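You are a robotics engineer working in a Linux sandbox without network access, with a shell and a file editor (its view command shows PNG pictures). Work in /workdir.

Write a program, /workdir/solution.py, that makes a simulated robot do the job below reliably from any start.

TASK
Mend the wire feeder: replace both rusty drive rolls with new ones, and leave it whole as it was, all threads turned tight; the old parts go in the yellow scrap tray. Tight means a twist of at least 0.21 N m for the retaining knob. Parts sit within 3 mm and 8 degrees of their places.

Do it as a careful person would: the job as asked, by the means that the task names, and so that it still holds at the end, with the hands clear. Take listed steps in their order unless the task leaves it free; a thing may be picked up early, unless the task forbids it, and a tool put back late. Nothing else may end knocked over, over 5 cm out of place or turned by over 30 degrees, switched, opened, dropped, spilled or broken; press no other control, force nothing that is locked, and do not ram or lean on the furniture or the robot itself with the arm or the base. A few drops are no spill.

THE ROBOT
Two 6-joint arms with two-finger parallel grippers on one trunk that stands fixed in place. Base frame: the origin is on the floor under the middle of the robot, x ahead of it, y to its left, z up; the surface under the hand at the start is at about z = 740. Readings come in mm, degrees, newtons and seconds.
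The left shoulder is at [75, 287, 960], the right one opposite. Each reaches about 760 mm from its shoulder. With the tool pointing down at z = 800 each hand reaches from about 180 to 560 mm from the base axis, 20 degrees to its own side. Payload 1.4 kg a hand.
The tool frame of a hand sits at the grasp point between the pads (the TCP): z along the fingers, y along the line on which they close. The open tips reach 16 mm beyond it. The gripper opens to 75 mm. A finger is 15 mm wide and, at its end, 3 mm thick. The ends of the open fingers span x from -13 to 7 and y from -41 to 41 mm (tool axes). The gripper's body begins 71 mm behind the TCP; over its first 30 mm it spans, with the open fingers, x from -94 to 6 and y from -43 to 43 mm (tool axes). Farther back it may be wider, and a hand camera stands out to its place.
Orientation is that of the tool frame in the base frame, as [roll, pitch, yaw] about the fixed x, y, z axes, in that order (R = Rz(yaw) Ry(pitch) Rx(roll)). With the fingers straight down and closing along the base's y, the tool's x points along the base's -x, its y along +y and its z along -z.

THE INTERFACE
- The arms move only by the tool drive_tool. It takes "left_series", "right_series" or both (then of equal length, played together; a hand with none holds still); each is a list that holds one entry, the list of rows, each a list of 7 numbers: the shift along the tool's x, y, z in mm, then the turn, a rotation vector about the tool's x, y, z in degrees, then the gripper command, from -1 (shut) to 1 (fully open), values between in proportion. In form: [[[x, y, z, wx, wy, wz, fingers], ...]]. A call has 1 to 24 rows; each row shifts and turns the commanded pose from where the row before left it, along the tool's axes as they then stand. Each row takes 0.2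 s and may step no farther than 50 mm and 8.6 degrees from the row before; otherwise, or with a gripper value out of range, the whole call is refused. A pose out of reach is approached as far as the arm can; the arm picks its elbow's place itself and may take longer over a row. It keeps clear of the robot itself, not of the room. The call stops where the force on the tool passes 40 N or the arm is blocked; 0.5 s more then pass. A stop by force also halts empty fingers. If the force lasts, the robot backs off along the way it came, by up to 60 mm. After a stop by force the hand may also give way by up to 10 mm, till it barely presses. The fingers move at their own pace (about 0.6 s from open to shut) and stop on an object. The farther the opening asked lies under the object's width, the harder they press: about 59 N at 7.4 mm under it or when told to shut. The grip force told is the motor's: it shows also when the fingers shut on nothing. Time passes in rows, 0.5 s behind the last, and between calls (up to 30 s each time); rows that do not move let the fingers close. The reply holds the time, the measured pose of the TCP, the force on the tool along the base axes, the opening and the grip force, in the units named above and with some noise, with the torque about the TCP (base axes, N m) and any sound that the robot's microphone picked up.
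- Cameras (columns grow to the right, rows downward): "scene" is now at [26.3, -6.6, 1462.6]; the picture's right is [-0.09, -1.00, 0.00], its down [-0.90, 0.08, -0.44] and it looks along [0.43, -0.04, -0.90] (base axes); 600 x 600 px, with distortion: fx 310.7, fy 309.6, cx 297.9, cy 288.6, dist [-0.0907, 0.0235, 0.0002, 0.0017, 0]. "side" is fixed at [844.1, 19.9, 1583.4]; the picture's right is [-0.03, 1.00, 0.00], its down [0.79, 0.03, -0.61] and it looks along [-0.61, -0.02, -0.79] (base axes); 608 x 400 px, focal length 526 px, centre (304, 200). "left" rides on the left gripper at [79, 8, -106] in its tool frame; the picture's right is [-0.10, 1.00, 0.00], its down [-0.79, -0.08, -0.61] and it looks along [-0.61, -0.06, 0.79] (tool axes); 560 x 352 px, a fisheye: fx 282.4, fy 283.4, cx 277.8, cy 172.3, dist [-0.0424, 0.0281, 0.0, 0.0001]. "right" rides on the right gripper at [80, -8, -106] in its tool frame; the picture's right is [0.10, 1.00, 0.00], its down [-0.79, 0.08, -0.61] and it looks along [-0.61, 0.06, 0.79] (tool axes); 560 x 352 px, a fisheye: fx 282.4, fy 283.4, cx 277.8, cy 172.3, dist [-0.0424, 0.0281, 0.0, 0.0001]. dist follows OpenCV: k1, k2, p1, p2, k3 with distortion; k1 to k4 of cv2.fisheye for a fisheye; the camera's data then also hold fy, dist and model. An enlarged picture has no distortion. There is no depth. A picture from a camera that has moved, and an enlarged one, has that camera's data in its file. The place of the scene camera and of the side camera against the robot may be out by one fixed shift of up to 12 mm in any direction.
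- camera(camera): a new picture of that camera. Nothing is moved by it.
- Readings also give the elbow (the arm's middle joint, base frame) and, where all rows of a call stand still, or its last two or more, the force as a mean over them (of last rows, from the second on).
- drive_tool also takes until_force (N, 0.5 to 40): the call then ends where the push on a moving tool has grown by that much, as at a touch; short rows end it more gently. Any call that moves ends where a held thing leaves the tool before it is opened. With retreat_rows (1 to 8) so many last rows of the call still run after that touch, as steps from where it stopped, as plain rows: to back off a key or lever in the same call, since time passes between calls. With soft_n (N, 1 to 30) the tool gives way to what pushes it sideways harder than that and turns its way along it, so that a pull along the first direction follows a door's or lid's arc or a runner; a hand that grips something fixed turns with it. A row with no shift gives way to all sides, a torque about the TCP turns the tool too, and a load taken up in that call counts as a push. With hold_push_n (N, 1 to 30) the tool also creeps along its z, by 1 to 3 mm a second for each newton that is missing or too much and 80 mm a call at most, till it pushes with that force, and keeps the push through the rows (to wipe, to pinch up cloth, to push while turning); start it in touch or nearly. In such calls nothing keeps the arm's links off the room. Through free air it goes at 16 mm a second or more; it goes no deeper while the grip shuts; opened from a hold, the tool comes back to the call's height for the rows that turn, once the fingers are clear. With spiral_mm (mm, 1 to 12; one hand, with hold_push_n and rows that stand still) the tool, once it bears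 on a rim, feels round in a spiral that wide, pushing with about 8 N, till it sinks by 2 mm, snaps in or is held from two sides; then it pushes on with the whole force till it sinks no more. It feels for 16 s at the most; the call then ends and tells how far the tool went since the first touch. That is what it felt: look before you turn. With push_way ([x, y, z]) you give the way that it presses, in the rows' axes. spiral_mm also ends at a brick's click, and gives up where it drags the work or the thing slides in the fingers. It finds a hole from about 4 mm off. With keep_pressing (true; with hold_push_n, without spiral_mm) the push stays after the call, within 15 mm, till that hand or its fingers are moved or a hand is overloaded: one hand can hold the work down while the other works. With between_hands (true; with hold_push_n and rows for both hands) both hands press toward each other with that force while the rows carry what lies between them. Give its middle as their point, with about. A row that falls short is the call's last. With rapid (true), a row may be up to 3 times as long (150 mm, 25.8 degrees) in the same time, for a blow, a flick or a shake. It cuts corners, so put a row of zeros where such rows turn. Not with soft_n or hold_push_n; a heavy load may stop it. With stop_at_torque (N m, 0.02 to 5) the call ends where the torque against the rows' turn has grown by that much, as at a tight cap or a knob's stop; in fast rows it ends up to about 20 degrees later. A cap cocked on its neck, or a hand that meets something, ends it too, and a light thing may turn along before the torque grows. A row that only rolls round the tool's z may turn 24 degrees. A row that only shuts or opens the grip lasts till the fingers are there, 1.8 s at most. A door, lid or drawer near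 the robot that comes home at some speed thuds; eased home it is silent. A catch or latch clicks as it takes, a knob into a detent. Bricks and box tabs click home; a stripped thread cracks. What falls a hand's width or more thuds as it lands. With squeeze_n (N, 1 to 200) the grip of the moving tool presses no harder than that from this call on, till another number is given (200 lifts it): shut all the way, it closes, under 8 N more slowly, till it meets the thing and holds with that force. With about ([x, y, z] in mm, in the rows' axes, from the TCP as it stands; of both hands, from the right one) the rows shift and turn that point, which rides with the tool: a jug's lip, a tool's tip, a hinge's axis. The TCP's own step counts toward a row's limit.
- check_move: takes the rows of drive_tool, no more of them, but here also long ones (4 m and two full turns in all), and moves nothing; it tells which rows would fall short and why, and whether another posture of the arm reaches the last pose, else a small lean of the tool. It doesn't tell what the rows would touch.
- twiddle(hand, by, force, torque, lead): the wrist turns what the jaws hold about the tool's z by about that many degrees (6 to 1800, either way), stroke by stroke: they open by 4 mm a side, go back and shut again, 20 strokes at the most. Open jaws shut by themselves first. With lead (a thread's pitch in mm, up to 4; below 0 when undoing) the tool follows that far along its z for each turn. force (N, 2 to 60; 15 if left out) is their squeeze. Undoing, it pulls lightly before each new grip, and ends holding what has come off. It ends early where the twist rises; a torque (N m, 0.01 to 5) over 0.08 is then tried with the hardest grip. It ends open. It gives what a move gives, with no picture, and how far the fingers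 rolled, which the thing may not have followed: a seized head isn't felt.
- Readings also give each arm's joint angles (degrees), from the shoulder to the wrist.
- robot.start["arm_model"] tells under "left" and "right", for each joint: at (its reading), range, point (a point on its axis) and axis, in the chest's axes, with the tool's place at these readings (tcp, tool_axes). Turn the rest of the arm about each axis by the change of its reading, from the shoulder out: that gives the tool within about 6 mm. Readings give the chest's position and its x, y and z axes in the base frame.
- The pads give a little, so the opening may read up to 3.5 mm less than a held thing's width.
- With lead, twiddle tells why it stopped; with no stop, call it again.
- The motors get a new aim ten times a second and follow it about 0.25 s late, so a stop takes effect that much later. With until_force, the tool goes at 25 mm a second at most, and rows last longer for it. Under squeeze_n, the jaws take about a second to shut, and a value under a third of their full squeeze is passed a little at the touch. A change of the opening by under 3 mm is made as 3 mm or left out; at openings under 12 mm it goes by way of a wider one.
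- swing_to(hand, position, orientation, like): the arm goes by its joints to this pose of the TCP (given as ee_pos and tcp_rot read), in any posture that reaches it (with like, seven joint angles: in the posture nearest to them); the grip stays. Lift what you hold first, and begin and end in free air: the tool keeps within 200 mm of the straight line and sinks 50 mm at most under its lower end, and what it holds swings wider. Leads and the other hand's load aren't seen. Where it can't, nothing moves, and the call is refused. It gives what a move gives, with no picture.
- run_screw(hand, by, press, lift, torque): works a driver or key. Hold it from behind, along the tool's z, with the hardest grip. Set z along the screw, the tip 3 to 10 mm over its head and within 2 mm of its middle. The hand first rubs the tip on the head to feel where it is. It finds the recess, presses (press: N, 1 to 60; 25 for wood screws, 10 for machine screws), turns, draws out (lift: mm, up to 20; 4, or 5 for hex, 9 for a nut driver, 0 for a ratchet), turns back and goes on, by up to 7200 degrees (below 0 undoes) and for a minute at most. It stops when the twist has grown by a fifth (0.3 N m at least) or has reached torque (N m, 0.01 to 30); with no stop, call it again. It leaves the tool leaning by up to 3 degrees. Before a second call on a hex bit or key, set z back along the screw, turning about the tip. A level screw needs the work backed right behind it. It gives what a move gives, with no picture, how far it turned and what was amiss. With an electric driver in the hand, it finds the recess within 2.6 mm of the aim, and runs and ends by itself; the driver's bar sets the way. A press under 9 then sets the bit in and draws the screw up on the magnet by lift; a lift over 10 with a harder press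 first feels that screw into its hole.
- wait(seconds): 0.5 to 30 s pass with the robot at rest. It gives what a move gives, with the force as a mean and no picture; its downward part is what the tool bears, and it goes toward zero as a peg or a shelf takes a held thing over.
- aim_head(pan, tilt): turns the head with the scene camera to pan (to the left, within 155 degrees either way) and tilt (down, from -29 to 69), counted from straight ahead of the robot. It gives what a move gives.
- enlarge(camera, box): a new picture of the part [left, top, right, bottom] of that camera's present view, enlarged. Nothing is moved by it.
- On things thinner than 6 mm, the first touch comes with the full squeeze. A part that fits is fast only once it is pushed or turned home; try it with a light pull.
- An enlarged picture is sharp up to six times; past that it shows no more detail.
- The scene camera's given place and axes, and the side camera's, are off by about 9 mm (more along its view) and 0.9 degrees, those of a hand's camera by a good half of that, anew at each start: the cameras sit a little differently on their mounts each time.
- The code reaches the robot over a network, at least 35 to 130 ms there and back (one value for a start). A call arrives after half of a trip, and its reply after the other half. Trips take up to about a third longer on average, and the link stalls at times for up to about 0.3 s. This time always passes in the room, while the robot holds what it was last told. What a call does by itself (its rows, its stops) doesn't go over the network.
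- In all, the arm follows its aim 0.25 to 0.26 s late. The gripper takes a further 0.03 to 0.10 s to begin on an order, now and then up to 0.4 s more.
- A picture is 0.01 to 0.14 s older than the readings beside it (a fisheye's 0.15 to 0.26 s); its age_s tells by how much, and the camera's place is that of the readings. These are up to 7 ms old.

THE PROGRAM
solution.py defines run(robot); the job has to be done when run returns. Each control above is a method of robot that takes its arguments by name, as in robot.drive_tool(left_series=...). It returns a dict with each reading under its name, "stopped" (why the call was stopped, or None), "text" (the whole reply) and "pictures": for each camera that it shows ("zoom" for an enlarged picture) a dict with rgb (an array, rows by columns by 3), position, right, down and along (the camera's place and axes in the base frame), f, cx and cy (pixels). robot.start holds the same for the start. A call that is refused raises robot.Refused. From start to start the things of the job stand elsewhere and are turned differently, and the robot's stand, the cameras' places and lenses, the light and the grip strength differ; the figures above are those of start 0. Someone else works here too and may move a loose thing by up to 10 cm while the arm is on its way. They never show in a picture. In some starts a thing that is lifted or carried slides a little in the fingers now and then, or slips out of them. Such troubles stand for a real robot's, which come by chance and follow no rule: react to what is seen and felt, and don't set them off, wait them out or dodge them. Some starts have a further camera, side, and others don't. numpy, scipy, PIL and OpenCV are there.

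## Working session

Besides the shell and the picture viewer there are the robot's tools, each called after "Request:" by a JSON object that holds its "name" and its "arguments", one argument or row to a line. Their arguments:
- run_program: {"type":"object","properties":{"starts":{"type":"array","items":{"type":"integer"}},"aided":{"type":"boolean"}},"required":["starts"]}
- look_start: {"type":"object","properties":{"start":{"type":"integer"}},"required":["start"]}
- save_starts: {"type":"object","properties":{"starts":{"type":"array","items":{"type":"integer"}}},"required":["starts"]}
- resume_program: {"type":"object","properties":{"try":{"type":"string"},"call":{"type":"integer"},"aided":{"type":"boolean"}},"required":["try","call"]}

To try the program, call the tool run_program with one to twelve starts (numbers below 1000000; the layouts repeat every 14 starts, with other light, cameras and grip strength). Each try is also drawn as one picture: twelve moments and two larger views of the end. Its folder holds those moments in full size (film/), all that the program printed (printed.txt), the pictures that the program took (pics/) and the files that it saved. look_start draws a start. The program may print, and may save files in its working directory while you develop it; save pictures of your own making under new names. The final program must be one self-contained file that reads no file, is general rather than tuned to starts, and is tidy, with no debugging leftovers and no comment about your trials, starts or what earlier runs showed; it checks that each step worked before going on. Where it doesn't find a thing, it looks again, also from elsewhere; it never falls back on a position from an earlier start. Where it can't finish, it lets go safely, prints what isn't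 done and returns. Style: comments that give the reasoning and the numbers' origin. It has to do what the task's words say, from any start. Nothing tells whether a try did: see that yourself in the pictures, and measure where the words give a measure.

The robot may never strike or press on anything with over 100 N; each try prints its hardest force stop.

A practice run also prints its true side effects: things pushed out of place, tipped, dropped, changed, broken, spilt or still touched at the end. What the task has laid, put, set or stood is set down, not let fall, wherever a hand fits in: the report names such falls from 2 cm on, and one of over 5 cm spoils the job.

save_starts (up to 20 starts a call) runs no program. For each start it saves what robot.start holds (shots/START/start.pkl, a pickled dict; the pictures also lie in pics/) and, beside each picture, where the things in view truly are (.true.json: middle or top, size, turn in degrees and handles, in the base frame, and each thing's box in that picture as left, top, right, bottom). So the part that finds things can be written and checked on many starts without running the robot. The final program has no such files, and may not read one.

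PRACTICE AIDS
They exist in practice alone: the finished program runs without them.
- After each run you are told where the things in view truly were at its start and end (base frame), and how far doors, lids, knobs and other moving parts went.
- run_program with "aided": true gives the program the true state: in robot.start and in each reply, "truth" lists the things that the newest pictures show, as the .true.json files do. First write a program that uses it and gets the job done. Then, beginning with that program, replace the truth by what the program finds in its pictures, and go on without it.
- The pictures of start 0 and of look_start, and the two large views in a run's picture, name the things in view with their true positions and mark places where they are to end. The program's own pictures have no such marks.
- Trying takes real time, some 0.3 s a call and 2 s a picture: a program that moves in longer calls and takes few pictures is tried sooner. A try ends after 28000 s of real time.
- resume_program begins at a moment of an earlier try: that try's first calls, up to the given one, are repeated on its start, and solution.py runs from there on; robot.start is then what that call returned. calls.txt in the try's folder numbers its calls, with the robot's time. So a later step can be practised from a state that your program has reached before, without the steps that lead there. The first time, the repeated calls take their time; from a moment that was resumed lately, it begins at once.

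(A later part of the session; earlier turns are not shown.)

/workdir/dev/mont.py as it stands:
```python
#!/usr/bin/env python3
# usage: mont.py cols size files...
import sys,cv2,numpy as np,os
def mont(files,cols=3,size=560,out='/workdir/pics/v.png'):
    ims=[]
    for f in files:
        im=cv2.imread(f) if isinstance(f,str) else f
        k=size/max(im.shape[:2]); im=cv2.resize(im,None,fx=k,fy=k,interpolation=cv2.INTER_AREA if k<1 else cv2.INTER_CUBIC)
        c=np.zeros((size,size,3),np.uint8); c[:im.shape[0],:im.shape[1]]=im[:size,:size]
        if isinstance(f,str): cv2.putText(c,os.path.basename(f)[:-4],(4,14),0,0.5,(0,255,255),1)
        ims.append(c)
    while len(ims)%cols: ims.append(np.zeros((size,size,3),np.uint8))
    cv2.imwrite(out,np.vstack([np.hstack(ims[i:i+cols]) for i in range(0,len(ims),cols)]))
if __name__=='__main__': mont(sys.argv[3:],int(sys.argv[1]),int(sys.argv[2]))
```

```bash
cd /workdir && cat src/30_vision.py; cat dev/hooks2.py dev/main.py dev/mk.sh
```

```text
# ---------------------------------------------------------------- pictures

SURE = 0.46     # a part that is there has 0.5 to 0.9 of its edges matched, anything else under 0.45
LEVEL = 10.0    # a part that seems to lean by less stands upright


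def camera_pose(picture):
    return squared([picture['right'], picture['down'], picture['along']], picture['position'])


def project(lens, Q):
    """The pixels of points given in a camera's axes, through that camera's lens."""
    xy = Q[..., :2] / np.maximum(Q[..., 2:], 1e-3)
    if 'dist' in lens:
        k, r2 = lens['dist'], np.minimum((xy ** 2).sum(-1, keepdims=True), 1e4) + 1e-12
        if lens.get('model') == 'fisheye':
            a = np.arctan(np.sqrt(r2))
            xy = xy * a * (1 + a ** 2 * (k[0] + a ** 2 * (k[1] + a ** 2 * (k[2] + a ** 2 * k[3])))) / np.sqrt(r2)
        else:
            xy = (xy * (1 + r2 * (k[0] + r2 * (k[1] + r2 * k[4])) + 2 * (xy @ [k[3], k[2]])[..., None])
                  + r2 * [k[3], k[2]])
    # Pixel centres lie at whole numbers in OpenCV, at halves in the camera's data.
    return xy * [lens['f'], lens.get('fy', lens['f'])] + [lens['cx'] - 0.5, lens['cy'] - 0.5]


def sample(image, pixels, how=cv2.INTER_LINEAR):
    if not pixels.size:
        return np.zeros(pixels.shape[:2] + image.shape[2:], image.dtype)
    pixels = np.clip(pixels, -1e4, 1e4).astype(np.float32)
    return cv2.remap(image, pixels[..., 0], pixels[..., 1], how, borderMode=cv2.BORDER_REPLICATE)


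def tints(rgb):
    """Red less green and green less blue, as shares of the light; shadows hardly change them."""
    return -np.diff(rgb, axis=-1) / (rgb.sum(-1, keepdims=True) + 30)


class View:
    """A picture, with the place of its camera and of whatever blocks its sight."""

    def __init__(self, picture, place, blockers=()):
        self.lens, self.place = picture, place
        self.rgb = np.ascontiguousarray(picture['rgb'])
        self.smooth = cv2.GaussianBlur(self.rgb.astype(np.float32), (0, 0), 0.8)
        self.even = 60 * np.log(self.smooth + 25)       # edges on black count as much as those on grey
        self.size = np.array(self.rgb.shape[1::-1])
        self.blocked = np.zeros(self.rgb.shape[:2], np.uint8)
        for corners in blockers:
            cv2.fillConvexPoly(self.blocked, cv2.convexHull(self.fixed(corners)), 1, shift=3)

    def pixels(self, Q):
        return project(self.lens, Q)

    def fixed(self, Q):
        """Pixels in eighths, as OpenCV's drawing takes them."""
        return np.clip(self.pixels(Q) * 8, -1e6, 1e6).round().astype(np.int32)

    def clear(self, pixels):
        """Which of these pixels are in the picture and not blocked."""
        column, row = np.moveaxis(np.clip(pixels.round(), 0, self.size - 1).astype(int), -1, 0)
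        return (self.blocked[row, column] == 0) & (pixels > 4).all(-1) & (pixels < self.size - 5).all(-1)

    def in_sight(self, edges):
        use = self.clear(edges[1])
        return [column[use] for column in edges]

    def warmth(self, points):
        """How much redder than blue the picture mostly is at these points."""
        pixels = self.pixels(apply(inv(self.place), points))
        return np.median(tints(sample(self.smooth, pixels[None])).sum(-1))

    def edge_maps(self, slack):
        """For each of eight directions: how surely an edge across it lies within slack pixels."""
        dx, dy = (cv2.Sobel(self.even, -1, *order, scale=1 / 8) for order in ((1, 0), (0, 1)))
        angle = 0.5 * np.arctan2(2 * (dx * dy).sum(2), (dx * dx - dy * dy).sum(2))
        strength = np.clip(np.sqrt((dx * dx + dy * dy).sum(2)) / 2.5 - 0.4, 0, 1)
        disc = cv2.getStructuringElement(cv2.MORPH_ELLIPSE, (2 * slack + 1,) * 2)
        maps = np.array([cv2.blur(cv2.dilate(strength * np.clip(
            1.8 - abs(wrap(angle * 8 / np.pi - way, 8)) * 1.5, 0, 1), disc), (slack | 1,) * 2) for way in range(8)])
        # What can't be seen speaks neither for a pose nor against it.
        maps[:, self.blocked > 0] = maps[:, [0, -1]] = maps[:, :, [0, -1]] = 0.3
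        return maps

    def across(self, T, points, along):
        """The pixels of edge points at pose T (in the camera's axes), and the unit normals there."""
        pixels = self.pixels(apply(T, points))
        d = self.pixels(apply(T, points + 0.1 * along)) - pixels
        return pixels, d[:, ::-1] * [-1, 1] / np.maximum(norm(d, axis=1), 1e-9)[:, None]

    def paint(self, T, prisms):
        """The skin that each pixel should show; low and far prisms are painted first."""
        skins, eye = np.zeros_like(self.blocked), inv(T)[:3, 3]
        for outline, bottom, top, skin in sorted(prisms, key=lambda p: (p[2], -norm(p[0].mean(0) - eye[:2]))):
            low, high = (self.fixed(apply(T, raised(outline, z))) for z in (bottom, top))
            for wall in np.stack([low, np.roll(low, -1, 0), np.roll(high, -1, 0), high], 1):
                cv2.fillConvexPoly(skins, wall, skin, shift=3)
            cv2.fillPoly(skins, [high], skin, shift=3)
        return skins


def slopes(image, pixels, normals, reach):
    """The image's slope along each normal, every half pixel out to reach either way."""
    s = np.arange(-reach - 1.5, reach + 1.6, 0.5)
    lines = pixels[:, None] + s[:, None] * normals[:, None]
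    aside = normals[:, None, ::-1] * [1.5, -1.5]
    values = sum(sample(image, lines + k * aside) for k in (-1, 0, 1)) / 3
    return (values[:, 4:] - values[:, :-4]) / 2


def peaks(strength, least):
    """Where each row of slopes peaks, in pixels from its middle, and whether it is a real edge."""
    s = (np.arange(strength.shape[1]) - strength.shape[1] // 2) / 2
    i, j = 1 + (strength * (1 - 0.3 * (s / s[-1]) ** 2))[:, 1:-1].argmax(1), np.arange(len(strength))
    a, b, c = strength[j, i - 1], strength[j, i], strength[j, i + 1]
    found = (b > least) & (b > np.maximum(a, c) - 0.12 * least)
    return s[i] + 0.25 * np.clip((c - a) / np.maximum(2 * b - a - c, 1e-9), -2, 2), found


def fit(view, shape, T, reaches, doubt):
    """Moves a shape's pose T, in the camera's axes, till its edges lie on the picture's.

    Edges are sought ever nearer by reaches (pixels). The pose is taken to be out by about
    doubt, along and about its own axes. Returns it with the share of the edge points
    that are within a pixel.
    """
    prior, stiffness = T, 1 / np.square(doubt)
    for reach in reaches:
        points, targets, normals, found = shape.match(view, T, reach)
        if found.sum() < 20:
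            return T, 0.0
        scale = max(reach / 2.5, 0.7)
        for _ in range(3):
            Q = apply(T, points)
            miss = ((targets - view.pixels(Q)) * normals).sum(1)
            G = view.lens['f'] / Q[:, 2:] * np.c_[normals, -(normals * Q[:, :2]).sum(1) / Q[:, 2]] @ T[:3, :3]
            J = np.c_[G, np.radians(np.cross(points, G))]
            weight = found / (1 + (miss / scale) ** 2) ** 2 / scale ** 2      # strays count for little
            step = np.linalg.solve(J.T @ (weight[:, None] * J) + np.diag(stiffness),
                                   J.T @ (weight * miss) + stiffness * gap(np.eye(4), inv(T) @ prior))
            T = T @ pose(rot(step[3:]), step[:3])
    return T, float(np.mean(found & (abs(miss) < 1)))


def search(view, shape, guesses, shifts, step, doubt, tries=5):
    """The best pose of a shape among all guesses, each moved by all shifts (step mm apart).

    A quick score, how much edge of the right direction lies near the shape's edge points,
    picks a few unlike poses; the one that then fits best is returned, with its share.
    Poses are in the frame that the view's place is in.
    """
    to_camera = inv(view.place)
    shifts = shifts @ to_camera[:3, :3].T
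    guesses = [to_camera @ T for T in guesses]
    slack = int(np.ceil(0.6 * step * view.lens['f'] / norm(apply(guesses[0], shape.points.mean(0)))))
    maps = view.edge_maps(slack)
    scores = np.zeros((len(guesses), len(shifts)))
    for i, T in enumerate(guesses):
        points, _, normals = shape.edges(view, T)[:3]
        if len(points):
            k = np.linspace(0, len(points) - 1, 120).astype(int)
            way = np.round(np.arctan2(normals[k, 1], normals[k, 0]) * 8 / np.pi).astype(int) % 8
            pixels = view.pixels(apply(T, points[k]) + shifts[:, None])
            column, row = np.clip(pixels.round(), 0, view.size - 1).astype(int).transpose(2, 0, 1)
            scores[i] = maps[way, row, column].mean(1)
    results = []
    for _ in range(tries):
        i, j = np.unravel_index(scores.argmax(), scores.shape)
        reaches = np.geomspace(max(1.5 * slack, 3), 2, 5).round()
        results.append(fit(view, shape, shift(*shifts[j]) @ guesses[i], reaches, doubt))
        alike = np.array([norm(gap(guesses[i], T)) < 8 for T in guesses])
        scores[np.ix_(alike, norm(shifts - shifts[j], axis=1) < 2.2 * step)] = -1
    T, share = max(results, key=lambda result: result[1])
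    # Like edges side by side, as on a roll's grooves, can hold a fit one groove off.
    for hop in np.vstack([np.eye(3), -np.eye(3)]) * 2 * step if 0.25 < share < 0.8 else ():
        results.append(fit(view, shape, shift(*hop) @ T, reaches, doubt))
    T, share = max(results, key=lambda result: result[1])
    return view.place @ T, share


def locate(view, part, point, span, orientations, doubt):
    """The search for a part within span mm of a point."""
    step = max(0.8, span / 14)
    shifts = lattice(steps(span, step), steps(span, step), steps(min(span, 8), 3 * step))
    return search(view, part, [shift(*point) @ R for R in orientations], shifts, step, doubt)


class Eye:
    """A camera. Its place, like all that it finds, is in the feeder's frame."""

    def __init__(self, robot, name):
        self.robot, self.name, self.lens = robot, name, robot.start['pictures'][name]
        self.cast = 0.0     # the warmth of grey things in its pictures

    def blockers(self):
        """Convex blocks, in the camera's axes, that are in its way."""
        return []

    def enlarge(self, point, size):
        """An enlarged picture, size raw pixels wide, around a point in the camera's axes."""
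        # The enlargement is square, as wide as its box; a flat box lets it come nearer the edge.
        half = np.array([size / 2, size / 8])
        middle = np.clip(project(self.lens, np.array(point, float)), half, self.lens['rgb'].shape[1::-1] - half)
        box = [int(round(v)) for v in (*(middle - half), *(middle + half))]
        return self.robot.enlarge(camera=self.name, box=box)['pictures']['zoom']

    def look(self, point=None, radius=None, blockers=()):
        """The whole picture, or an enlargement that holds a ball around a point."""
        if point is None:
            picture = self.robot.camera(camera=self.name)['pictures'][self.name]
        else:
            point = apply(inv(self.place), point)
            picture = self.enlarge(point, np.clip(2 * radius / norm(point) * self.lens['f'], 95, 280))
        return View(picture, self.place, [*self.blockers(), *blockers])

    def screens(self, point):
        """The feeder's body as a blocker, if the camera looks from over it at a point beside it."""
        low, high = BODY_OUTLINE.min(0), BODY_OUTLINE.max(0)
        beside, eye = (np.r_[low - p[:2], p[:2] - high] for p in (point, self.place[:3, 3]))
        block = apply(inv(self.place), lattice(*np.linspace(low, high, 12).T, (0, 56)))
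        block = block[block[:, 2] > 30]
        return [block] if beside.max() > 0 > eye[beside.argmax()] and len(block) else []

    def close_up(self, point, radius):
        return self.look(point, radius + 10, self.screens(point))

    def find(self, part, near, span):
        """The pose of a part that lies about as near has it, to within span mm; or None."""
        tilt = 1 if lean(near) < LEVEL else 8
        turns = [pose(near[:3, :3]) @ spin(turn) for turn in steps(part.period / 2, 7.5)]
        view = self.close_up(near[:3, 3], part.radius + span)
        T, share = locate(view, part, near[:3, 3], span, turns, (5, 5, 5, tilt, tilt, 10))
        return T if share > SURE else None

# ---- tracing
LOGF=open('log.txt','w') if not globals().get('OFFLINE') else None
def say(*a):
    print(*a,file=LOGF,flush=True)
def ps(T): return None if T is None else f'{T[:3,3].round(1)} h{heading(T):.1f} l{lean(T):.1f}'
def ts(T): return f'{T[:3,3].round(1)} yaw{wrap(heading(T@spin(90))-90):.0f} t{180-lean(T):.0f}'
SH=[]
def _wrapf(name):
    f=globals()[name]
    def g(*a,**k):
        r=f(*a,**k); SH.append((name[0],round(r[1],2))); return r
    return g
_fit0=fit; _search0=search
def search(*a,**k):
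    n=len(SH); r=_search0(*a,**k); del SH[n:]; SH.append(('s',round(r[1],2))); return r
def fit(*a,**k):
    r=_fit0(*a,**k); SH.append(('f',round(r[1],2))); return r
def stamp(o):
    r=getattr(o,'robot',None) or TAP; return f'[{r.n} {r.__dict__.get("t",0):.0f}s]'
def trace(cls,name,fmt):
    f=getattr(cls,name)
    def g(s,*a,**k):
        SH.clear(); pre=s.now if isinstance(s,Arm) else None; n0=TAP.n
        r=f(s,*a,**k); say(stamp(s),getattr(s,'side',getattr(s,'name',''))[:1],name,fmt(s,r,pre,*a),*( [' '.join(f'{a}{b*100:.0f}' for a,b in SH)] if SH else []),*([f'({TAP.n-n0} calls)'] if TAP.n-n0>1 else [])); SH.clear(); return r
    setattr(cls,name,g)
def st(s): return f'{ts(s.now)} lag{gap(s.reading,s.command).round(1)} F{s.force} Tz{s.torque[2]} w{s.width}'+(f' held {ps(s.carried)}' if s.held else '')
trace(Hand,'calibrate',lambda s,r,p:r)
trace(Hand,'fix',lambda s,r,p,*a:f'{r} {gap(p,s.now).round(1)}')
trace(Eye,'find',lambda s,r,p,part,near,span:f'{part.name} near {near[:3,3].round()} -> {ps(r)}')
trace(Hand,'measure',lambda s,r,p:f'{r} load {s.load[:3,3].round(1)} carried {ps(s.carried)}')
trace(Arm,'settle',lambda s,r,p,T,*a:f'{r} {gap(s.now,T).round(1)}')
trace(Arm,'move',lambda s,r,p,T,*a:f'miss{gap(s.now,T)[:3].round(1)} {st(s)}')
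trace(Arm,'travel',lambda s,r,p,T,*a:f'{ts(s.now)} miss{gap(s.now,T).round()} w{s.width}')
trace(Arm,'grip',lambda s,r,p,*a:st(s))
trace(Bench,'survey',lambda s,r,p:f'tray {ps(s.tray)} '+'; '.join(f'{t.name} {ps(t.pose)}' for t in s.things))
trace(Bench,'find_feeder',lambda s,r,p:f'feeder at {ps(inv(s.base))}')
trace(Bench,'find_tray',lambda s,r,p,v:ps(r))
trace(Plan,'__init__',lambda s,r,p,*a:f'{s.thing.name} {s.hand.side} m{s.room.margin} sweep{s.sweep} from {None if s.start is None else ts(s.start@s.grasp)} to {ts(s.goal@s.grasp)}')
_play=Arm.play
def play(s,rows,opening=None,**o):
    r=_play(s,rows,opening,**o)
    if o: say(stamp(s),s.side[0],'play',len(rows),*o,st(s))
    return r
Arm.play=play
def truth(name=None):
    t=TAP.truth; t=t['things'] if isinstance(t,dict) else t
    return '; '.join(f"{o['name']} {o['centre']} y{o['yaw']} t{o.get('tilt')}" for o in t if 'centre' in o and (name is None or o['name']==name))
trace(Rescue,'__init__',lambda s,r,p,*a:f'RESCUE {s.thing.name} {s.hand.side} m{s.room.margin} {ps(s.start)} tool {ts(s.start@s.grasp)} end tilt {s.tilt:.0f}')
trace(Bench,'identify',lambda s,r,p,eye,spot,*a:f'{eye.name} spot {spot[:3,3].round()} {r} '+'; '.join(f'{t.name} {ps(t.pose)}' for t in s.standing() if norm(gap(t.pose,spot)[:2])<35))

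# ---- checkpoints and truth
import copy
def _save(job,tag):
    class P(pickle.Pickler):
        def persistent_id(s,o):
            return 'robot' if o is job.robot else 'KNOB' if o is KNOB else 'ROLL' if o is ROLL else None
        def reducer_override(s,o):
            if isinstance(o,type) and o.__name__ in ('Job','Hand','Bench','Eye','Thing','Chain'): return (str,(o.__name__,))
            return NotImplemented
    def flat(o):
        if o is job.robot: return ('@robot',)
        if o is KNOB or o is ROLL: return ('@part',o.name.upper())
        if isinstance(o,(Job,Hand,Bench,Eye,Thing,Chain,View)): return ('@obj',type(o).__name__,id(o),{k:flat(v) for k,v in o.__dict__.items()})
        if isinstance(o,list): return [flat(v) for v in o]
        return o
    pickle.dump(flat(job),open(f'state_{TAP.n}.pkl','wb'))
def _load(path,robot):
    seen={}
    def un(o):
        if isinstance(o,tuple) and o and isinstance(o[0],str):
            if o[0]=='@robot': return robot
            if o[0]=='@part': return globals()[o[1]]
            if o[0]=='@obj':
                if o[2] not in seen:
                    x=seen[o[2]]=object.__new__(globals()[o[1]]); x.__dict__.update({k:un(v) for k,v in o[3].items()})
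                return seen[o[2]]
        if isinstance(o,list): return [un(v) for v in o]
        return o
    return un(pickle.load(open(path,'rb')))
_attempt=Job.attempt
def attempt(s,words,step):
    say(f'===== [{TAP.n}] {words}'); _save(s,words); t0=time.time()
    def st():
        try: step()
        except Exception as e:
            import traceback; say('!!!!! SETBACK',repr(e),[f.name for f in traceback.extract_tb(e.__traceback__) if f.name not in('g','st','play')]); raise
    r=_attempt(s,words,st)
    if 'truth' in TAP.__dict__: say('TRUTH',truth())
    return r
Job.attempt=attempt
_line=Job.line_up
def line_up(s,hand,T):
    _line(s,hand,T)
    if 'truth' in TAP.__dict__: say('LINED',truth('retaining knob' if hand.held.part is KNOB else 'drive roll'))
Job.line_up=line_up
_run=run
RESUME=None
def run(robot):
    global TAP
    TAP=Tap(robot)
    if not RESUME: return _run(TAP)
    job=_load(f'/workdir/runs/{RESUME[0]}/state_{RESUME[1]}.pkl',TAP); TAP.n=RESUME[1]
    _J=Job.__new__
    Job.__init__=lambda s,r:s.__dict__.update(job.__dict__); Job.prepare=RESUME[2] if RESUME[2:] else (lambda s:None)
    _run(TAP)
_s2=search
SF=None if globals().get('OFFLINE') else open('searches.pkl','wb')
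def search(view,shape,*a,**k):
    r=_s2(view,shape,*a,**k)
    if SF and isinstance(shape,Part):
        lens=dict(view.lens,rgb=cv2.imencode('.png',view.rgb)[1].tobytes())
        pickle.dump((TAP.n,lens,view.place,np.packbits(view.blocked),shape.name,a,r),SF); SF.flush()
    return r
#!/bin/bash
# usage: mk.sh [dev runner]; without an argument builds the final file
cd /workdir
python3 - "$@" <<'PY'
import glob,sys
s='\n\n\n'.join(open(f).read().strip('\n') for f in sorted(glob.glob('src/*.py')))+'\n'
if sys.argv[1:]: s+=open('dev/hooks.py').read()+''.join(open(f).read() for f in sys.argv[1:])
compile(s,'solution.py','exec'); open('solution.py','w').write(s); print(len(s.splitlines()),'lines')
PY
```

```bash
cd /workdir && python3 dev/t33.py '029_start103' 2>&1 | cut -c1-260 | head -40; grep -n "=====\|!!!!!\|RESCUE\|identify\|TRUTH" runs/029_start103/log.txt | cut -c1-330 | sed -n 1,110p
```

```text
## 029_start103
     Setback('the right hand did not get through (stopped in row 11 (right hand): the held thing left the tool; the commanded pose is now the measured one
   [145 true rus(213,185,-720)t90 | found rustyNonel0
     OutOfReach('no hand can get at the rusty roll') 
       RESCUE rusty roll left m4 [-59.5 -64.2  62.6] h60.6 l69.5 tool [-62.9 -64.2  73.2] yaw0 t10 end tilt 10
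     Setback('the rusty roll is not where it was') 
     OutOfReach('no hand can get at the rusty roll') 
     Setback('no hand can bring the knob to its place') 
   [758 true rus(213,185,-720)t90 | found rusty(-60, -70, 60)l69
1:===== [0] finding the feeder
6:[8 10s]  identify scene spot [100. 320.  10.] True new roll [102.3 317.1   6. ] h-3.2 l0.0 s67
7:[9 10s]  identify scene spot [-86. 214.  10.] True new roll [-83.6 215.3   6. ] h-4.8 l0.0 s66
8:[9 10s]  identify scene spot [  28. -242.   10.] True 
23:TRUTH drive roll [500.0, 369.0, 746.0] y-92.0 t0; drive roll [313.0, 266.0, 746.0] y85.0 t0; retaining knob [395.0, 84.0, 835.0] y-90.0 t0; retaining knob [395.0, 16.0, 835.0] y-90.0 t0; rusty drive roll [395.0, 84.0, 817.0] y-90.0 t0; rusty drive roll [395.0, 16.0, 817.0] y-90.0 t0; wire feeder leaflet [619.0, -22.0, 873.0] 
24:===== [28] taking the left knob off
66:TRUTH drive roll [500.0, 369.0, 746.0] y-92.0 t0; drive roll [313.0, 266.0, 746.0] y85.0 t0; retaining knob [361.0, 122.0, 810.0] y180.0 t0; retaining knob [395.0, 16.0, 835.0] y-90.0 t0; rusty drive roll [395.0, 84.0, 817.0] y-90.0 t0; rusty drive roll [395.0, 16.0, 817.0] y-90.0 t0; wire feeder leaflet [619.0, -22.0, 873.0]
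67:===== [67] taking the right knob off
108:TRUTH drive roll [500.0, 369.0, 746.0] y-92.0 t0; drive roll [313.0, 266.0, 746.0] y85.0 t0; retaining knob [361.0, 122.0, 810.0] y180.0 t0; retaining knob [361.0, -22.0, 810.0] y90.0 t0; rusty drive roll [395.0, 84.0, 817.0] y-90.0 t0; rusty drive roll [395.0, 16.0, 817.0] y-90.0 t0; yellow scrap tray [329.0, -214.0, 755.0]
109:===== [106] scrapping the left rusty roll
122:!!!!! SETBACK Setback('the right hand did not get through (stopped in row 11 (right hand): the held thing left the tool; the commanded pose is now the measured one)') ['<lambda>', 'scrap', 'go', 'travel', 'travel', 'send', 'give_up']
123:TRUTH drive roll [500.0, 369.0, 746.0] y-92.0 t0; drive roll [313.0, 266.0, 746.0] y85.0 t0; retaining knob [361.0, 122.0, 810.0] y180.0 t0; retaining knob [361.0, -22.0, 810.0] y90.0 t0; rusty drive roll [388.0, -365.0, 100.0] y2.0 t90; rusty drive roll [395.0, 16.0, 817.0] y-90.0 t0; yellow scrap tray [317.0, -266.0, 755.0
124:===== [120] taking stock
129:[126 256s]  identify scene spot [100. 320.  10.] True new roll [103.  317.7   6. ] h-2.7 l0.0 s67
130:[127 256s]  identify scene spot [-86. 214.  10.] True new roll [-83.4 215.5   6. ] h-4.9 l0.0 s66
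131:[128 256s]  identify scene spot [ -22. -400.   10.] False  s23
132:[129 256s]  identify scene spot [-124. -242.   10.] False  s30
133:[131 256s]  identify scene spot [-44. -74.  70.] False knob [-33.3 -71.3  69.7] h-134.9 l0.0 s29
134:[132 256s]  identify scene spot [-42.  66.  70.] False knob [-33.9  73.   69.7] h-45.0 l0.0 s27
135:[133 256s]  identify scene spot [-28. -64.  70.] False knob [-33.3 -71.3  69.7] h-134.9 l0.0 s27
136:[134 256s]  identify scene spot [-26.  76.  70.] False knob [-33.9  73.   69.7] h-45.0 l0.0 s35
137:[135 256s]  identify scene spot [-12.  32.  70.] False  s34
138:[135 256s]  identify scene spot [  4. -30.  70.] True rusty roll [  0. -34.  77.] h0.0 l0.0
139:[135 256s]  identify scene spot [ 22. -34.  70.] True rusty roll [  0. -34.  77.] h0.0 l0.0
140:[136 256s]  identify scene spot [ 6. 26. 70.] False  s37
141:[137 256s]  identify scene spot [ 2. 44. 70.] False  s34
142:[138 256s]  identify scene spot [24. 38. 70.] False  s25
143:[139 256s]  identify scene spot [-26. -82.  70.] False knob [-33.3 -71.3  69.7] h-134.9 l0.0 s29
144:[140 256s]  identify scene spot [-44.  84.  70.] False knob [-33.9  73.   69.7] h-45.0 l0.0 s30
145:[140 256s]  identify scene spot [ 10. -48.  70.] True rusty roll [  0. -34.  77.] h0.0 l0.0
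146:[141 256s]  identify scene spot [-26.  56.  70.] False knob [-33.9  73.   69.7] h-45.0 l0.0 s28
147:[142 256s]  identify scene spot [-8. 14. 70.] False  s37
148:[143 256s]  identify scene spot [-46. -56.  70.] False knob [-33.3 -71.3  69.7] h-134.9 l0.0 s21
149:[143 256s]  identify scene spot [ 16. -16.  70.] True rusty roll [  0. -34.  77.] h0.0 l0.0
150:[144 256s]  identify scene spot [-42. -92.  70.] False knob [-33.3 -71.3  69.7] h-134.9 l0.0 s28
151:[145 256s]  identify scene spot [16. 56. 70.] False  s24
152:[145 256s]  identify scene spot [ -8. -44.  70.] True rusty roll [  0. -34.  77.] h0.0 l0.0
156:[150 275s]  identify left spot [-44. -74.  70.] False knob [-33.3 -71.3  69.7] h-134.9 l0.0 s20 s19 s19 s31 s21
159:[154 284s]  identify left spot [-42.  66.  70.] False knob [-33.9  73.   69.7] h-45.0 l0.0 s15 s19 s18 s45 s15
162:[158 294s]  identify left spot [-28. -64.  70.] False knob [-33.3 -71.3  69.7] h-134.9 l0.0 s18 s16 s18 s16 s18
165:[162 303s]  identify left spot [-26.  76.  70.] False knob [-33.9  73.   69.7] h-45.0 l0.0 s18 s16 s15 s15 s13
168:[166 312s]  identify left spot [-12.  32.  70.] False  s16 s22 s18 s16 s17
171:[170 321s]  identify left spot [ 6. 26. 70.] False  s16 s23 s18 s15 s15
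174:[174 329s]  identify left spot [ 2. 44. 70.] False  s16 s20 s22 s16 s17
177:[178 338s]  identify left spot [24. 38. 70.] False  s10 s13 s15 s15 s15
180:[182 347s]  identify left spot [-26. -82.  70.] False knob [-33.3 -71.3  69.7] h-134.9 l0.0 s19 s16 s17 s14 s13
183:[186 357s]  identify left spot [-44.  84.  70.] False knob [-33.9  73.   69.7] h-45.0 l0.0 s18 s16 s16 s43 s18
186:[190 366s]  identify left spot [-26.  56.  70.] False knob [-33.9  73.   69.7] h-45.0 l0.0 s18 s19 s16 s19 s13
189:[194 375s]  identify left spot [-8. 14. 70.] False  s16 s23 s18 s18 s17
192:[198 384s]  identify left spot [-46. -56.  70.] True rusty roll [-67.  -40.   20.7] h57.8 l69.4; knob [-33.3 -71.3  69.7] h-134.9 l0.0 s15 s17 s17 s52 s20
193:TRUTH drive roll [500.0, 369.0, 746.0] y-92.0 t0; drive roll [313.0, 266.0, 746.0] y85.0 t0; retaining knob [361.0, 122.0, 810.0] y180.0 t0; retaining knob [361.0, -22.0, 810.0] y90.0 t0; rusty drive roll [608.0, 235.0, 20.0] y-144.0 t90; rusty drive roll [395.0, 16.0, 817.0] y-90.0 t0; wire feeder leaflet [619.0, -22.0, 873
194:===== [198] picking up a fallen rusty roll
195:!!!!! SETBACK OutOfReach('no hand can get at the rusty roll') ['<lambda>', 'rescue', 'approach', '__init__']
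196:TRUTH drive roll [500.0, 369.0, 746.0] y-92.0 t0; drive roll [313.0, 266.0, 746.0] y85.0 t0; retaining knob [361.0, 122.0, 810.0] y180.0 t0; retaining knob [361.0, -22.0, 810.0] y90.0 t0; rusty drive roll [608.0, 235.0, 20.0] y-144.0 t90; rusty drive roll [395.0, 16.0, 817.0] y-90.0 t0; wire feeder leaflet [619.0, -22.0, 873
197:===== [198] taking stock
200:[201 397s]  identify scene spot [100. 320.  10.] True new roll [102.3 317.1   6. ] h-2.6 l0.0 s68
201:[202 397s]  identify scene spot [-86. 214.  10.] True new roll [-83.5 215.4   6. ] h-4.7 l0.0 s66
202:[203 397s]  identify scene spot [ -22. -400.   10.] False  s22
203:[204 397s]  identify scene spot [-124. -242.   10.] False  s30
204:[206 397s]  identify scene spot [-44. -74.  70.] False knob [-33.3 -71.3  69.7] h-134.9 l0.0 s29
205:[207 397s]  identify scene spot [-42.  66.  70.] False knob [-33.9  73.   69.7] h-45.0 l0.0 s24
206:[208 397s]  identify scene spot [-28. -64.  70.] False knob [-33.3 -71.3  69.7] h-134.9 l0.0 s29
207:[209 397s]  identify scene spot [-26.  76.  70.] False knob [-33.9  73.   69.7] h-45.0 l0.0 s31
208:[210 397s]  identify scene spot [-10.  26.  70.] False  s32
209:[210 397s]  identify scene spot [  8. -38.  70.] True rusty roll [  0. -34.  77.] h0.0 l0.0
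210:[211 397s]  identify scene spot [-4. 44. 70.] False  s33
211:[212 397s]  identify scene spot [ 8. 28. 70.] False  s35
212:[212 397s]  identify scene spot [ 26. -32.  70.] True rusty roll [  0. -34.  77.] h0.0 l0.0
213:[213 397s]  identify scene spot [24. 38. 70.] False  s29
214:[214 397s]  identify scene spot [-26. -82.  70.] False knob [-33.3 -71.3  69.7] h-134.9 l0.0 s27
215:[214 397s]  identify scene spot [ 10. -20.  70.] True rusty roll [  0. -34.  77.] h0.0 l0.0
216:[215 397s]  identify scene spot [-26.  56.  70.] False knob [-33.9  73.   69.7] h-45.0 l0.0 s26
217:[216 397s]  identify scene spot [-44.  84.  70.] False knob [-33.9  73.   69.7] h-45.0 l0.0 s30
218:[217 397s]  identify scene spot [-46. -56.  70.] False knob [-33.3 -71.3  69.7] h-134.9 l0.0 s23
219:[218 397s]  identify scene spot [12. 54. 70.] False  s31
220:[219 397s]  identify scene spot [-24.  38.  70.] False  s35
221:[219 397s]  identify scene spot [ -8. -28.  70.] True rusty roll [  0. -34.  77.] h0.0 l0.0
222:[220 397s]  identify scene spot [-42. -92.  70.] False knob [-33.3 -71.3  69.7] h-134.9 l0.0 s28
223:[221 397s]  identify scene spot [ 0. 10. 70.] False  s22
227:[226 416s]  identify left spot [-44. -74.  70.] False knob [-33.3 -71.3  69.7] h-134.9 l0.0 s18 s20 s16 s23 s22
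230:[230 425s]  identify left spot [-42.  66.  70.] False knob [-33.9  73.   69.7] h-45.0 l0.0 s15 s20 s17 s44 s15
233:[234 435s]  identify left spot [-28. -64.  70.] False knob [-33.3 -71.3  69.7] h-134.9 l0.0 s18 s17 s17 s17 s16
236:[238 444s]  identify left spot [-26.  76.  70.] False knob [-33.9  73.   69.7] h-45.0 l0.0 s19 s14 s16 s14 s15
239:[242 453s]  identify left spot [-10.  26.  70.] False  s16 s23 s22 s19 s20
242:[246 461s]  identify left spot [-4. 44. 70.] False  s17 s26 s23 s17 s17
245:[250 470s]  identify left spot [ 8. 28. 70.] False  s17 s25 s19 s17 s14
248:[254 479s]  identify left spot [24. 38. 70.] False  s11 s17 s14 s16 s19
251:[258 489s]  identify left spot [-26. -82.  70.] False knob [-33.3 -71.3  69.7] h-134.9 l0.0 s22 s18 s16 s13 s15
254:[262 498s]  identify left spot [-26.  56.  70.] False knob [-33.9  73.   69.7] h-45.0 l0.0 s14 s19 s16 s19 s14
257:[266 507s]  identify left spot [-44.  84.  70.] False knob [-33.9  73.   69.7] h-45.0 l0.0 s17 s19 s20 s44 s20
260:[270 517s]  identify left spot [-46. -56.  70.] True rusty roll [-59.5 -64.2  62.6] h60.6 l69.5; knob [-33.3 -71.3  69.7] h-134.9 l0.0 s20 s17 s19 s47 s22
261:TRUTH drive roll [500.0, 369.0, 746.0] y-92.0 t0; drive roll [313.0, 266.0, 746.0] y85.0 t0; retaining knob [361.0, 122.0, 810.0] y180.0 t0; retaining knob [361.0, -22.0, 810.0] y90.0 t0; rusty drive roll [608.0, 235.0, 20.0] y-144.0 t90; rusty drive roll [395.0, 16.0, 817.0] y-90.0 t0; wire feeder leaflet [619.0, -22.0, 873
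262:===== [270] picking up a fallen rusty roll
263:[270 517s]  __init__ RESCUE rusty roll left m4 [-59.5 -64.2  62.6] h60.6 l69.5 tool [-62.9 -64.2  73.2] yaw0 t10 end tilt 10
266:!!!!! SETBACK Setback('the rusty roll is not where it was') ['<lambda>', 'rescue', 'approach']
267:TRUTH drive roll [500.0, 369.0, 746.0] y-92.0 t0; drive roll [313.0, 266.0, 746.0] y85.0 t0; retaining knob [361.0, 122.0, 810.0] y180.0 t0; retaining knob [361.0, -22.0, 810.0] y90.0 t0; rusty drive roll [608.0, 235.0, 20.0] y-144.0 t90; rusty drive roll [395.0, 16.0, 817.0] y-90.0 t0; yellow scrap tray [317.0, -266.0, 755.
268:===== [272] taking stock
271:[276 534s]  identify scene spot [100. 318.  10.] True new roll [101.6 316.6   6. ] h-2.4 l0.0 s67
272:[277 534s]  identify scene spot [-86. 214.  10.] True new roll [-83.4 215.5   6. ] h-5.1 l0.0 s67
273:[278 534s]  identify scene spot [-124. -242.   10.] False  s30
274:[279 534s]  identify scene spot [ -22. -400.   10.] False  s23
275:[280 534s]  identify scene spot [   2. -264.   10.] False  s21
276:[282 534s]  identify scene spot [-44. -74.  70.] False knob [-33.3 -71.3  69.7] h-134.9 l0.0 s28
277:[283 534s]  identify scene spot [-42.  66.  70.] False knob [-33.9  73.   69.7] h-45.0 l0.0 s25
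278:[284 534s]  identify scene spot [-28. -64.  70.] False knob [-33.3 -71.3  69.7] h-134.9 l0.0 s30
279:[285 534s]  identify scene spot [-26.  76.  70.] False knob [-33.9  73.   69.7] h-45.0 l0.0 s30
280:[286 534s]  identify scene spot [-12.  32.  70.] False  s34
281:[286 534s]  identify scene spot [  4. -32.  70.] True rusty roll [  0. -34.  77.] h0.0 l0.0
282:[286 534s]  identify scene spot [ 22. -34.  70.] True rusty roll [  0. -34.  77.] h0.0 l0.0
283:[287 534s]  identify scene spot [ 6. 26. 70.] False  s38
```

```bash
cd /workdir && sed -n 109,123p runs/029_start103/log.txt | cut -c1-420; ls runs/029_start103 runs/029_start103/film; sed -n 115,124p runs/029_start103/calls.txt | cut -c1-300
```

```text
===== [106] scrapping the left rusty roll
[106 218s]  __init__ rusty roll right m4 sweep90 from [-1.1 29.9 89. ] yaw75 t15 to [ -53.1 -241.1   22. ] yaw15 t15
[106 218s]  __init__ rusty roll right m4 sweep90 from [-1.1 29.9 89. ] yaw75 t15 to [ -53.1 -241.1   22. ] yaw15 t15
[108 227s] l travel [-203.7  478.1  218.7] yaw50 t1 miss[-0.  0.  1.  0. -0.  0.] w39.2 (2 calls)
[110 235s] r travel [ -0.5  29.9 128.1] yaw75 t15 miss[-1. -0. -4. -0.  0. -0.] w51.1 (2 calls)
[111 235s] r fix True [ 1.9 -1.1  0.6 -0.2  0.8 -0.1] f97
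[112 235s] r find roll near [ 0. 34. 77.] -> [-0.  33.8 77.2] h60.1 l0.2 s81
[113 237s] r move miss[0.2 2.3 2. ] [ -1.2  27.4 107.2] yaw75 t14 lag[-0.6  3.3  5.7  0.5 -0.8  0.3] F[0.2 0.5 0.3] Tz0.0 w51.1
[114 238s] r settle True [-0.6  0.2  0.3  0.1 -0.   0. ]
[115 239s] r move miss[0.5 1.1 1.9] [-1.6 28.6 87.3] yaw75 t15 lag[-1.4 -0.4 -5.2 -0.5  0.6  0.1] F[-0.3 -1.5 -0.4] Tz0.01 w51.1
[116 240s] r settle True [-0.2  0.3 -0.3  0.2 -0.1  0. ]
[117 241s] r grip [-0.7 29.6 89.6] yaw75 t15 lag[-0.7 -0.3 -3.7 -0.1  0.2  0. ] F[-0.5 -1.   1.3] Tz0.0 w38.9 held [ 0.1 34.  77.3] h60.1 l0.2
[118 244s] r move miss[1.1 2.1 6.5] [ -2.2  27.6 117.7] yaw75 t14 lag[ 1.9  3.5 13.7  1.3 -1.   0.1] F[ 0.9  0.4 -1.6] Tz0.01 w38.9 held [ -1.4  31.9 105.4] h60.1 l0.9
!!!!! SETBACK Setback('the right hand did not get through (stopped in row 11 (right hand): the held thing left the tool; the commanded pose is now the measured one)') ['<lambda>', 'scrap', 'go', 'travel', 'travel', 'send', 'give_up']
TRUTH drive roll [500.0, 369.0, 746.0] y-92.0 t0; drive roll [313.0, 266.0, 746.0] y85.0 t0; retaining knob [361.0, 122.0, 810.0] y180.0 t0; retaining knob [361.0, -22.0, 810.0] y90.0 t0; rusty drive roll [388.0, -365.0, 100.0] y2.0 t90; rusty drive roll [395.0, 16.0, 817.0] y-90.0 t0; yellow scrap tray [317.0, -266.0, 755.0] y-99.0 t0; wire feeder leaflet [619.0, -22.0, 873.0] y-102.0 t0
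runs/029_start103:
calls.pkl
calls.txt
film
film.png
log.txt
pics
printed.txt
searches.pkl
solution.py
state_0.pkl
state_106.pkl
state_120.pkl
state_198.pkl
state_270.pkl
state_272.pkl
state_28.pkl
state_350.pkl
state_426.pkl
state_503.pkl
state_578.pkl
state_598.pkl
state_636.pkl
state_667.pkl
state_67.pkl
state_755.pkl
state_758.pkl
state_760.pkl
state_762.pkl
state_764.pkl
state_766.pkl
state_768.pkl

runs/029_start103/film:
00_0s.png
01_46s.png
02_117s.png
03_191s.png
04_294s.png
05_453s.png
06_674s.png
07_811s.png
08_1006s.png
09_1238s.png
10_1345s.png
11_1350s.png
115 239.3 s drive_tool
116 240.1 s drive_tool
117 241.3 s drive_tool
118 243.8 s drive_tool
119 246.7 s drive_tool
120 247.6 s swing_to
121 248.6 s drive_tool
122 249.8 s drive_tool
123 251.4 s drive_tool
124 256.1 s drive_tool
```

```bash
cd /workdir && grep -n "=====\|!!!!!" runs/029_start100/log.txt | cut -c1-200; cat dev/hooks.py; cat dev/lib2.py
```

```text
1:===== [0] finding the feeder
24:===== [28] taking the left knob off
91:===== [91] taking the right knob off
159:===== [164] scrapping the left rusty roll
181:===== [185] scrapping the right rusty roll
203:===== [203] fitting the left new roll
229:===== [232] fitting the right new roll
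254:===== [259] fitting the left knob
364:===== [372] fitting the right knob
466:===== [478] emptying the hands
468:===== [478] checking the work


# ======================= development only =======================
import pickle, os, time
np.set_printoptions(precision=2, suppress=True, linewidth=220)
class Tap:
    """Logs every call; replays the first calls of an earlier log."""
    def __init__(s, robot, replay=None, upto=0):
        s.robot = robot; s.Refused = getattr(robot, 'Refused', RuntimeError); s.old = []; s.n = 0
        s.f = open('calls.pkl', 'wb') if robot is not None else None
        if replay:
            s.old = load_calls(replay); s.start = s.old[0][2]; s.old = s.old[1:upto + 1]
        else: s.start = robot.start
        s.keep('start', {}, s.start); s.last = s.start
    def keep(s, name, kw, r):
        if s.f is None: return
        r = dict(r); r['pictures'] = {k: dict(p, rgb=cv2.imencode('.png', np.asarray(p['rgb']))[1].tobytes()) for k, p in r.get('pictures', {}).items()}
        pickle.dump((name, kw, r), s.f); s.f.flush()
    def __getattr__(s, name):
        def call(**kw):
            if s.n < len(s.old):
                n0, kw0, r = s.old[s.n]
                if n0 != name: raise RuntimeError(f'replay: call {s.n + 1} was {n0}, now {name}')
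                if name == 'drive_tool':
                    for side, arm in ARMS.items():
                        k = side + '_series'
                        if k in kw:
                            for row in kw[k][0][::-1]: arm.command = arm.command @ inv(pose(rot(row[3:6]), row[:3]))
                            for row in kw0[k][0]: arm.command = arm.command @ pose(rot(row[3:6]), row[:3])
                kw = kw0
            elif s.robot is None: raise EOFError
            else: r = getattr(s.robot, name)(**kw)
            s.n += 1; s.keep(name, kw, r); s.last = r
            if r.get('truth'): s.truth = r['truth']
            if 'time' in r: s.t = r['time']
            if r.get('stopped'): print(f'   [{s.n}] STOP', r['stopped'])
            for k in r:
                if 'sound' in k or 'heard' in k: print(f'   [{s.n}] SOUND', r[k])
            return r
        return call
def load_calls(path):
    out = []
    with open(path if path.endswith('.pkl') else f'/workdir/runs/{path}/calls.pkl', 'rb') as f:
        while True:
            try: n, kw, r = pickle.load(f)
            except (EOFError, pickle.UnpicklingError): break
            for p in r['pictures'].values(): p['rgb'] = cv2.imdecode(np.frombuffer(p['rgb'], np.uint8), 1)
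            out.append((n, kw, r))
    return out
ARMS = {}
_init = Arm.__init__
def _arm_init(s, robot, side): _init(s, robot, side); ARMS[side] = s
Arm.__init__ = _arm_init
def show(a, tag=''):
    print(f'[{a.robot.n}] {tag:8s} t={a.robot.__dict__.get("t",0):.1f} now', a.now[:3, 3], 'lag', gap(a.reading, a.command), 'F', a.force, 'T', a.torque, 'w', a.width)
def things(t, name):
    t = t['truth'] if 'truth' in t else t; t = t['things'] if isinstance(t, dict) else t
    return [o for o in t if o['name'] == name]
def tr(t, name): return [(o['centre'], o['yaw'], o['tilt']) for o in things(t, name)]
import sys,os,glob,pickle,time; sys.path.insert(0,'/workdir/dev')
from mont import mont
for f in sorted(glob.glob('/workdir/src/*.py')): exec(compile(open(f).read(),f,'exec'))
exec(compile(open('/workdir/dev/hooks.py').read(),'/workdir/dev/hooks.py','exec'))
def drawm(view,T,shape,R=2,gamma=.7):
    im=(255*(view.rgb[...,::-1]/255.)**gamma).astype(np.uint8).copy()
    P,tg,n,found=shape.match(view,T,R); u=view.pixels(apply(T,P)); e=((tg-u)*n).sum(1)
    for p,x,s in zip(u,e,found): cv2.circle(im,tuple((p*8).round().astype(int)),8,(0,255,0) if abs(x)<1 and s else (255,0,255),-1,cv2.LINE_AA,3)
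    return im
def traced(tap):
    g=globals(); g['OFFLINE']=True; g['TAP']=tap; exec(compile(open('/workdir/dev/hooks2.py').read(),'/workdir/dev/hooks2.py','exec'),g)
def searches(run):
    out=[]
    with open(f'/workdir/runs/{run}/searches.pkl','rb') as f:
        while True:
            try: n,lens,place,b,name,a,r=pickle.load(f)
            except (EOFError,pickle.UnpicklingError): break
            lens['rgb']=cv2.imdecode(np.frombuffer(lens['rgb'],np.uint8),1); v=View(lens,place); v.blocked=np.unpackbits(b)[:v.blocked.size].reshape(v.blocked.shape)
            out.append((n,v,globals()[name.upper()],a,r))
    return out
def shot(S,**k):
    n,view,shape,a,r=S; im=drawm(view,inv(view.place)@r[0],shape,**k); im[view.blocked>0]//=2
    cv2.putText(im,f'{n} {r[1]:.2f}',(5,25),0,.8,(0,255,255),2); return im
```

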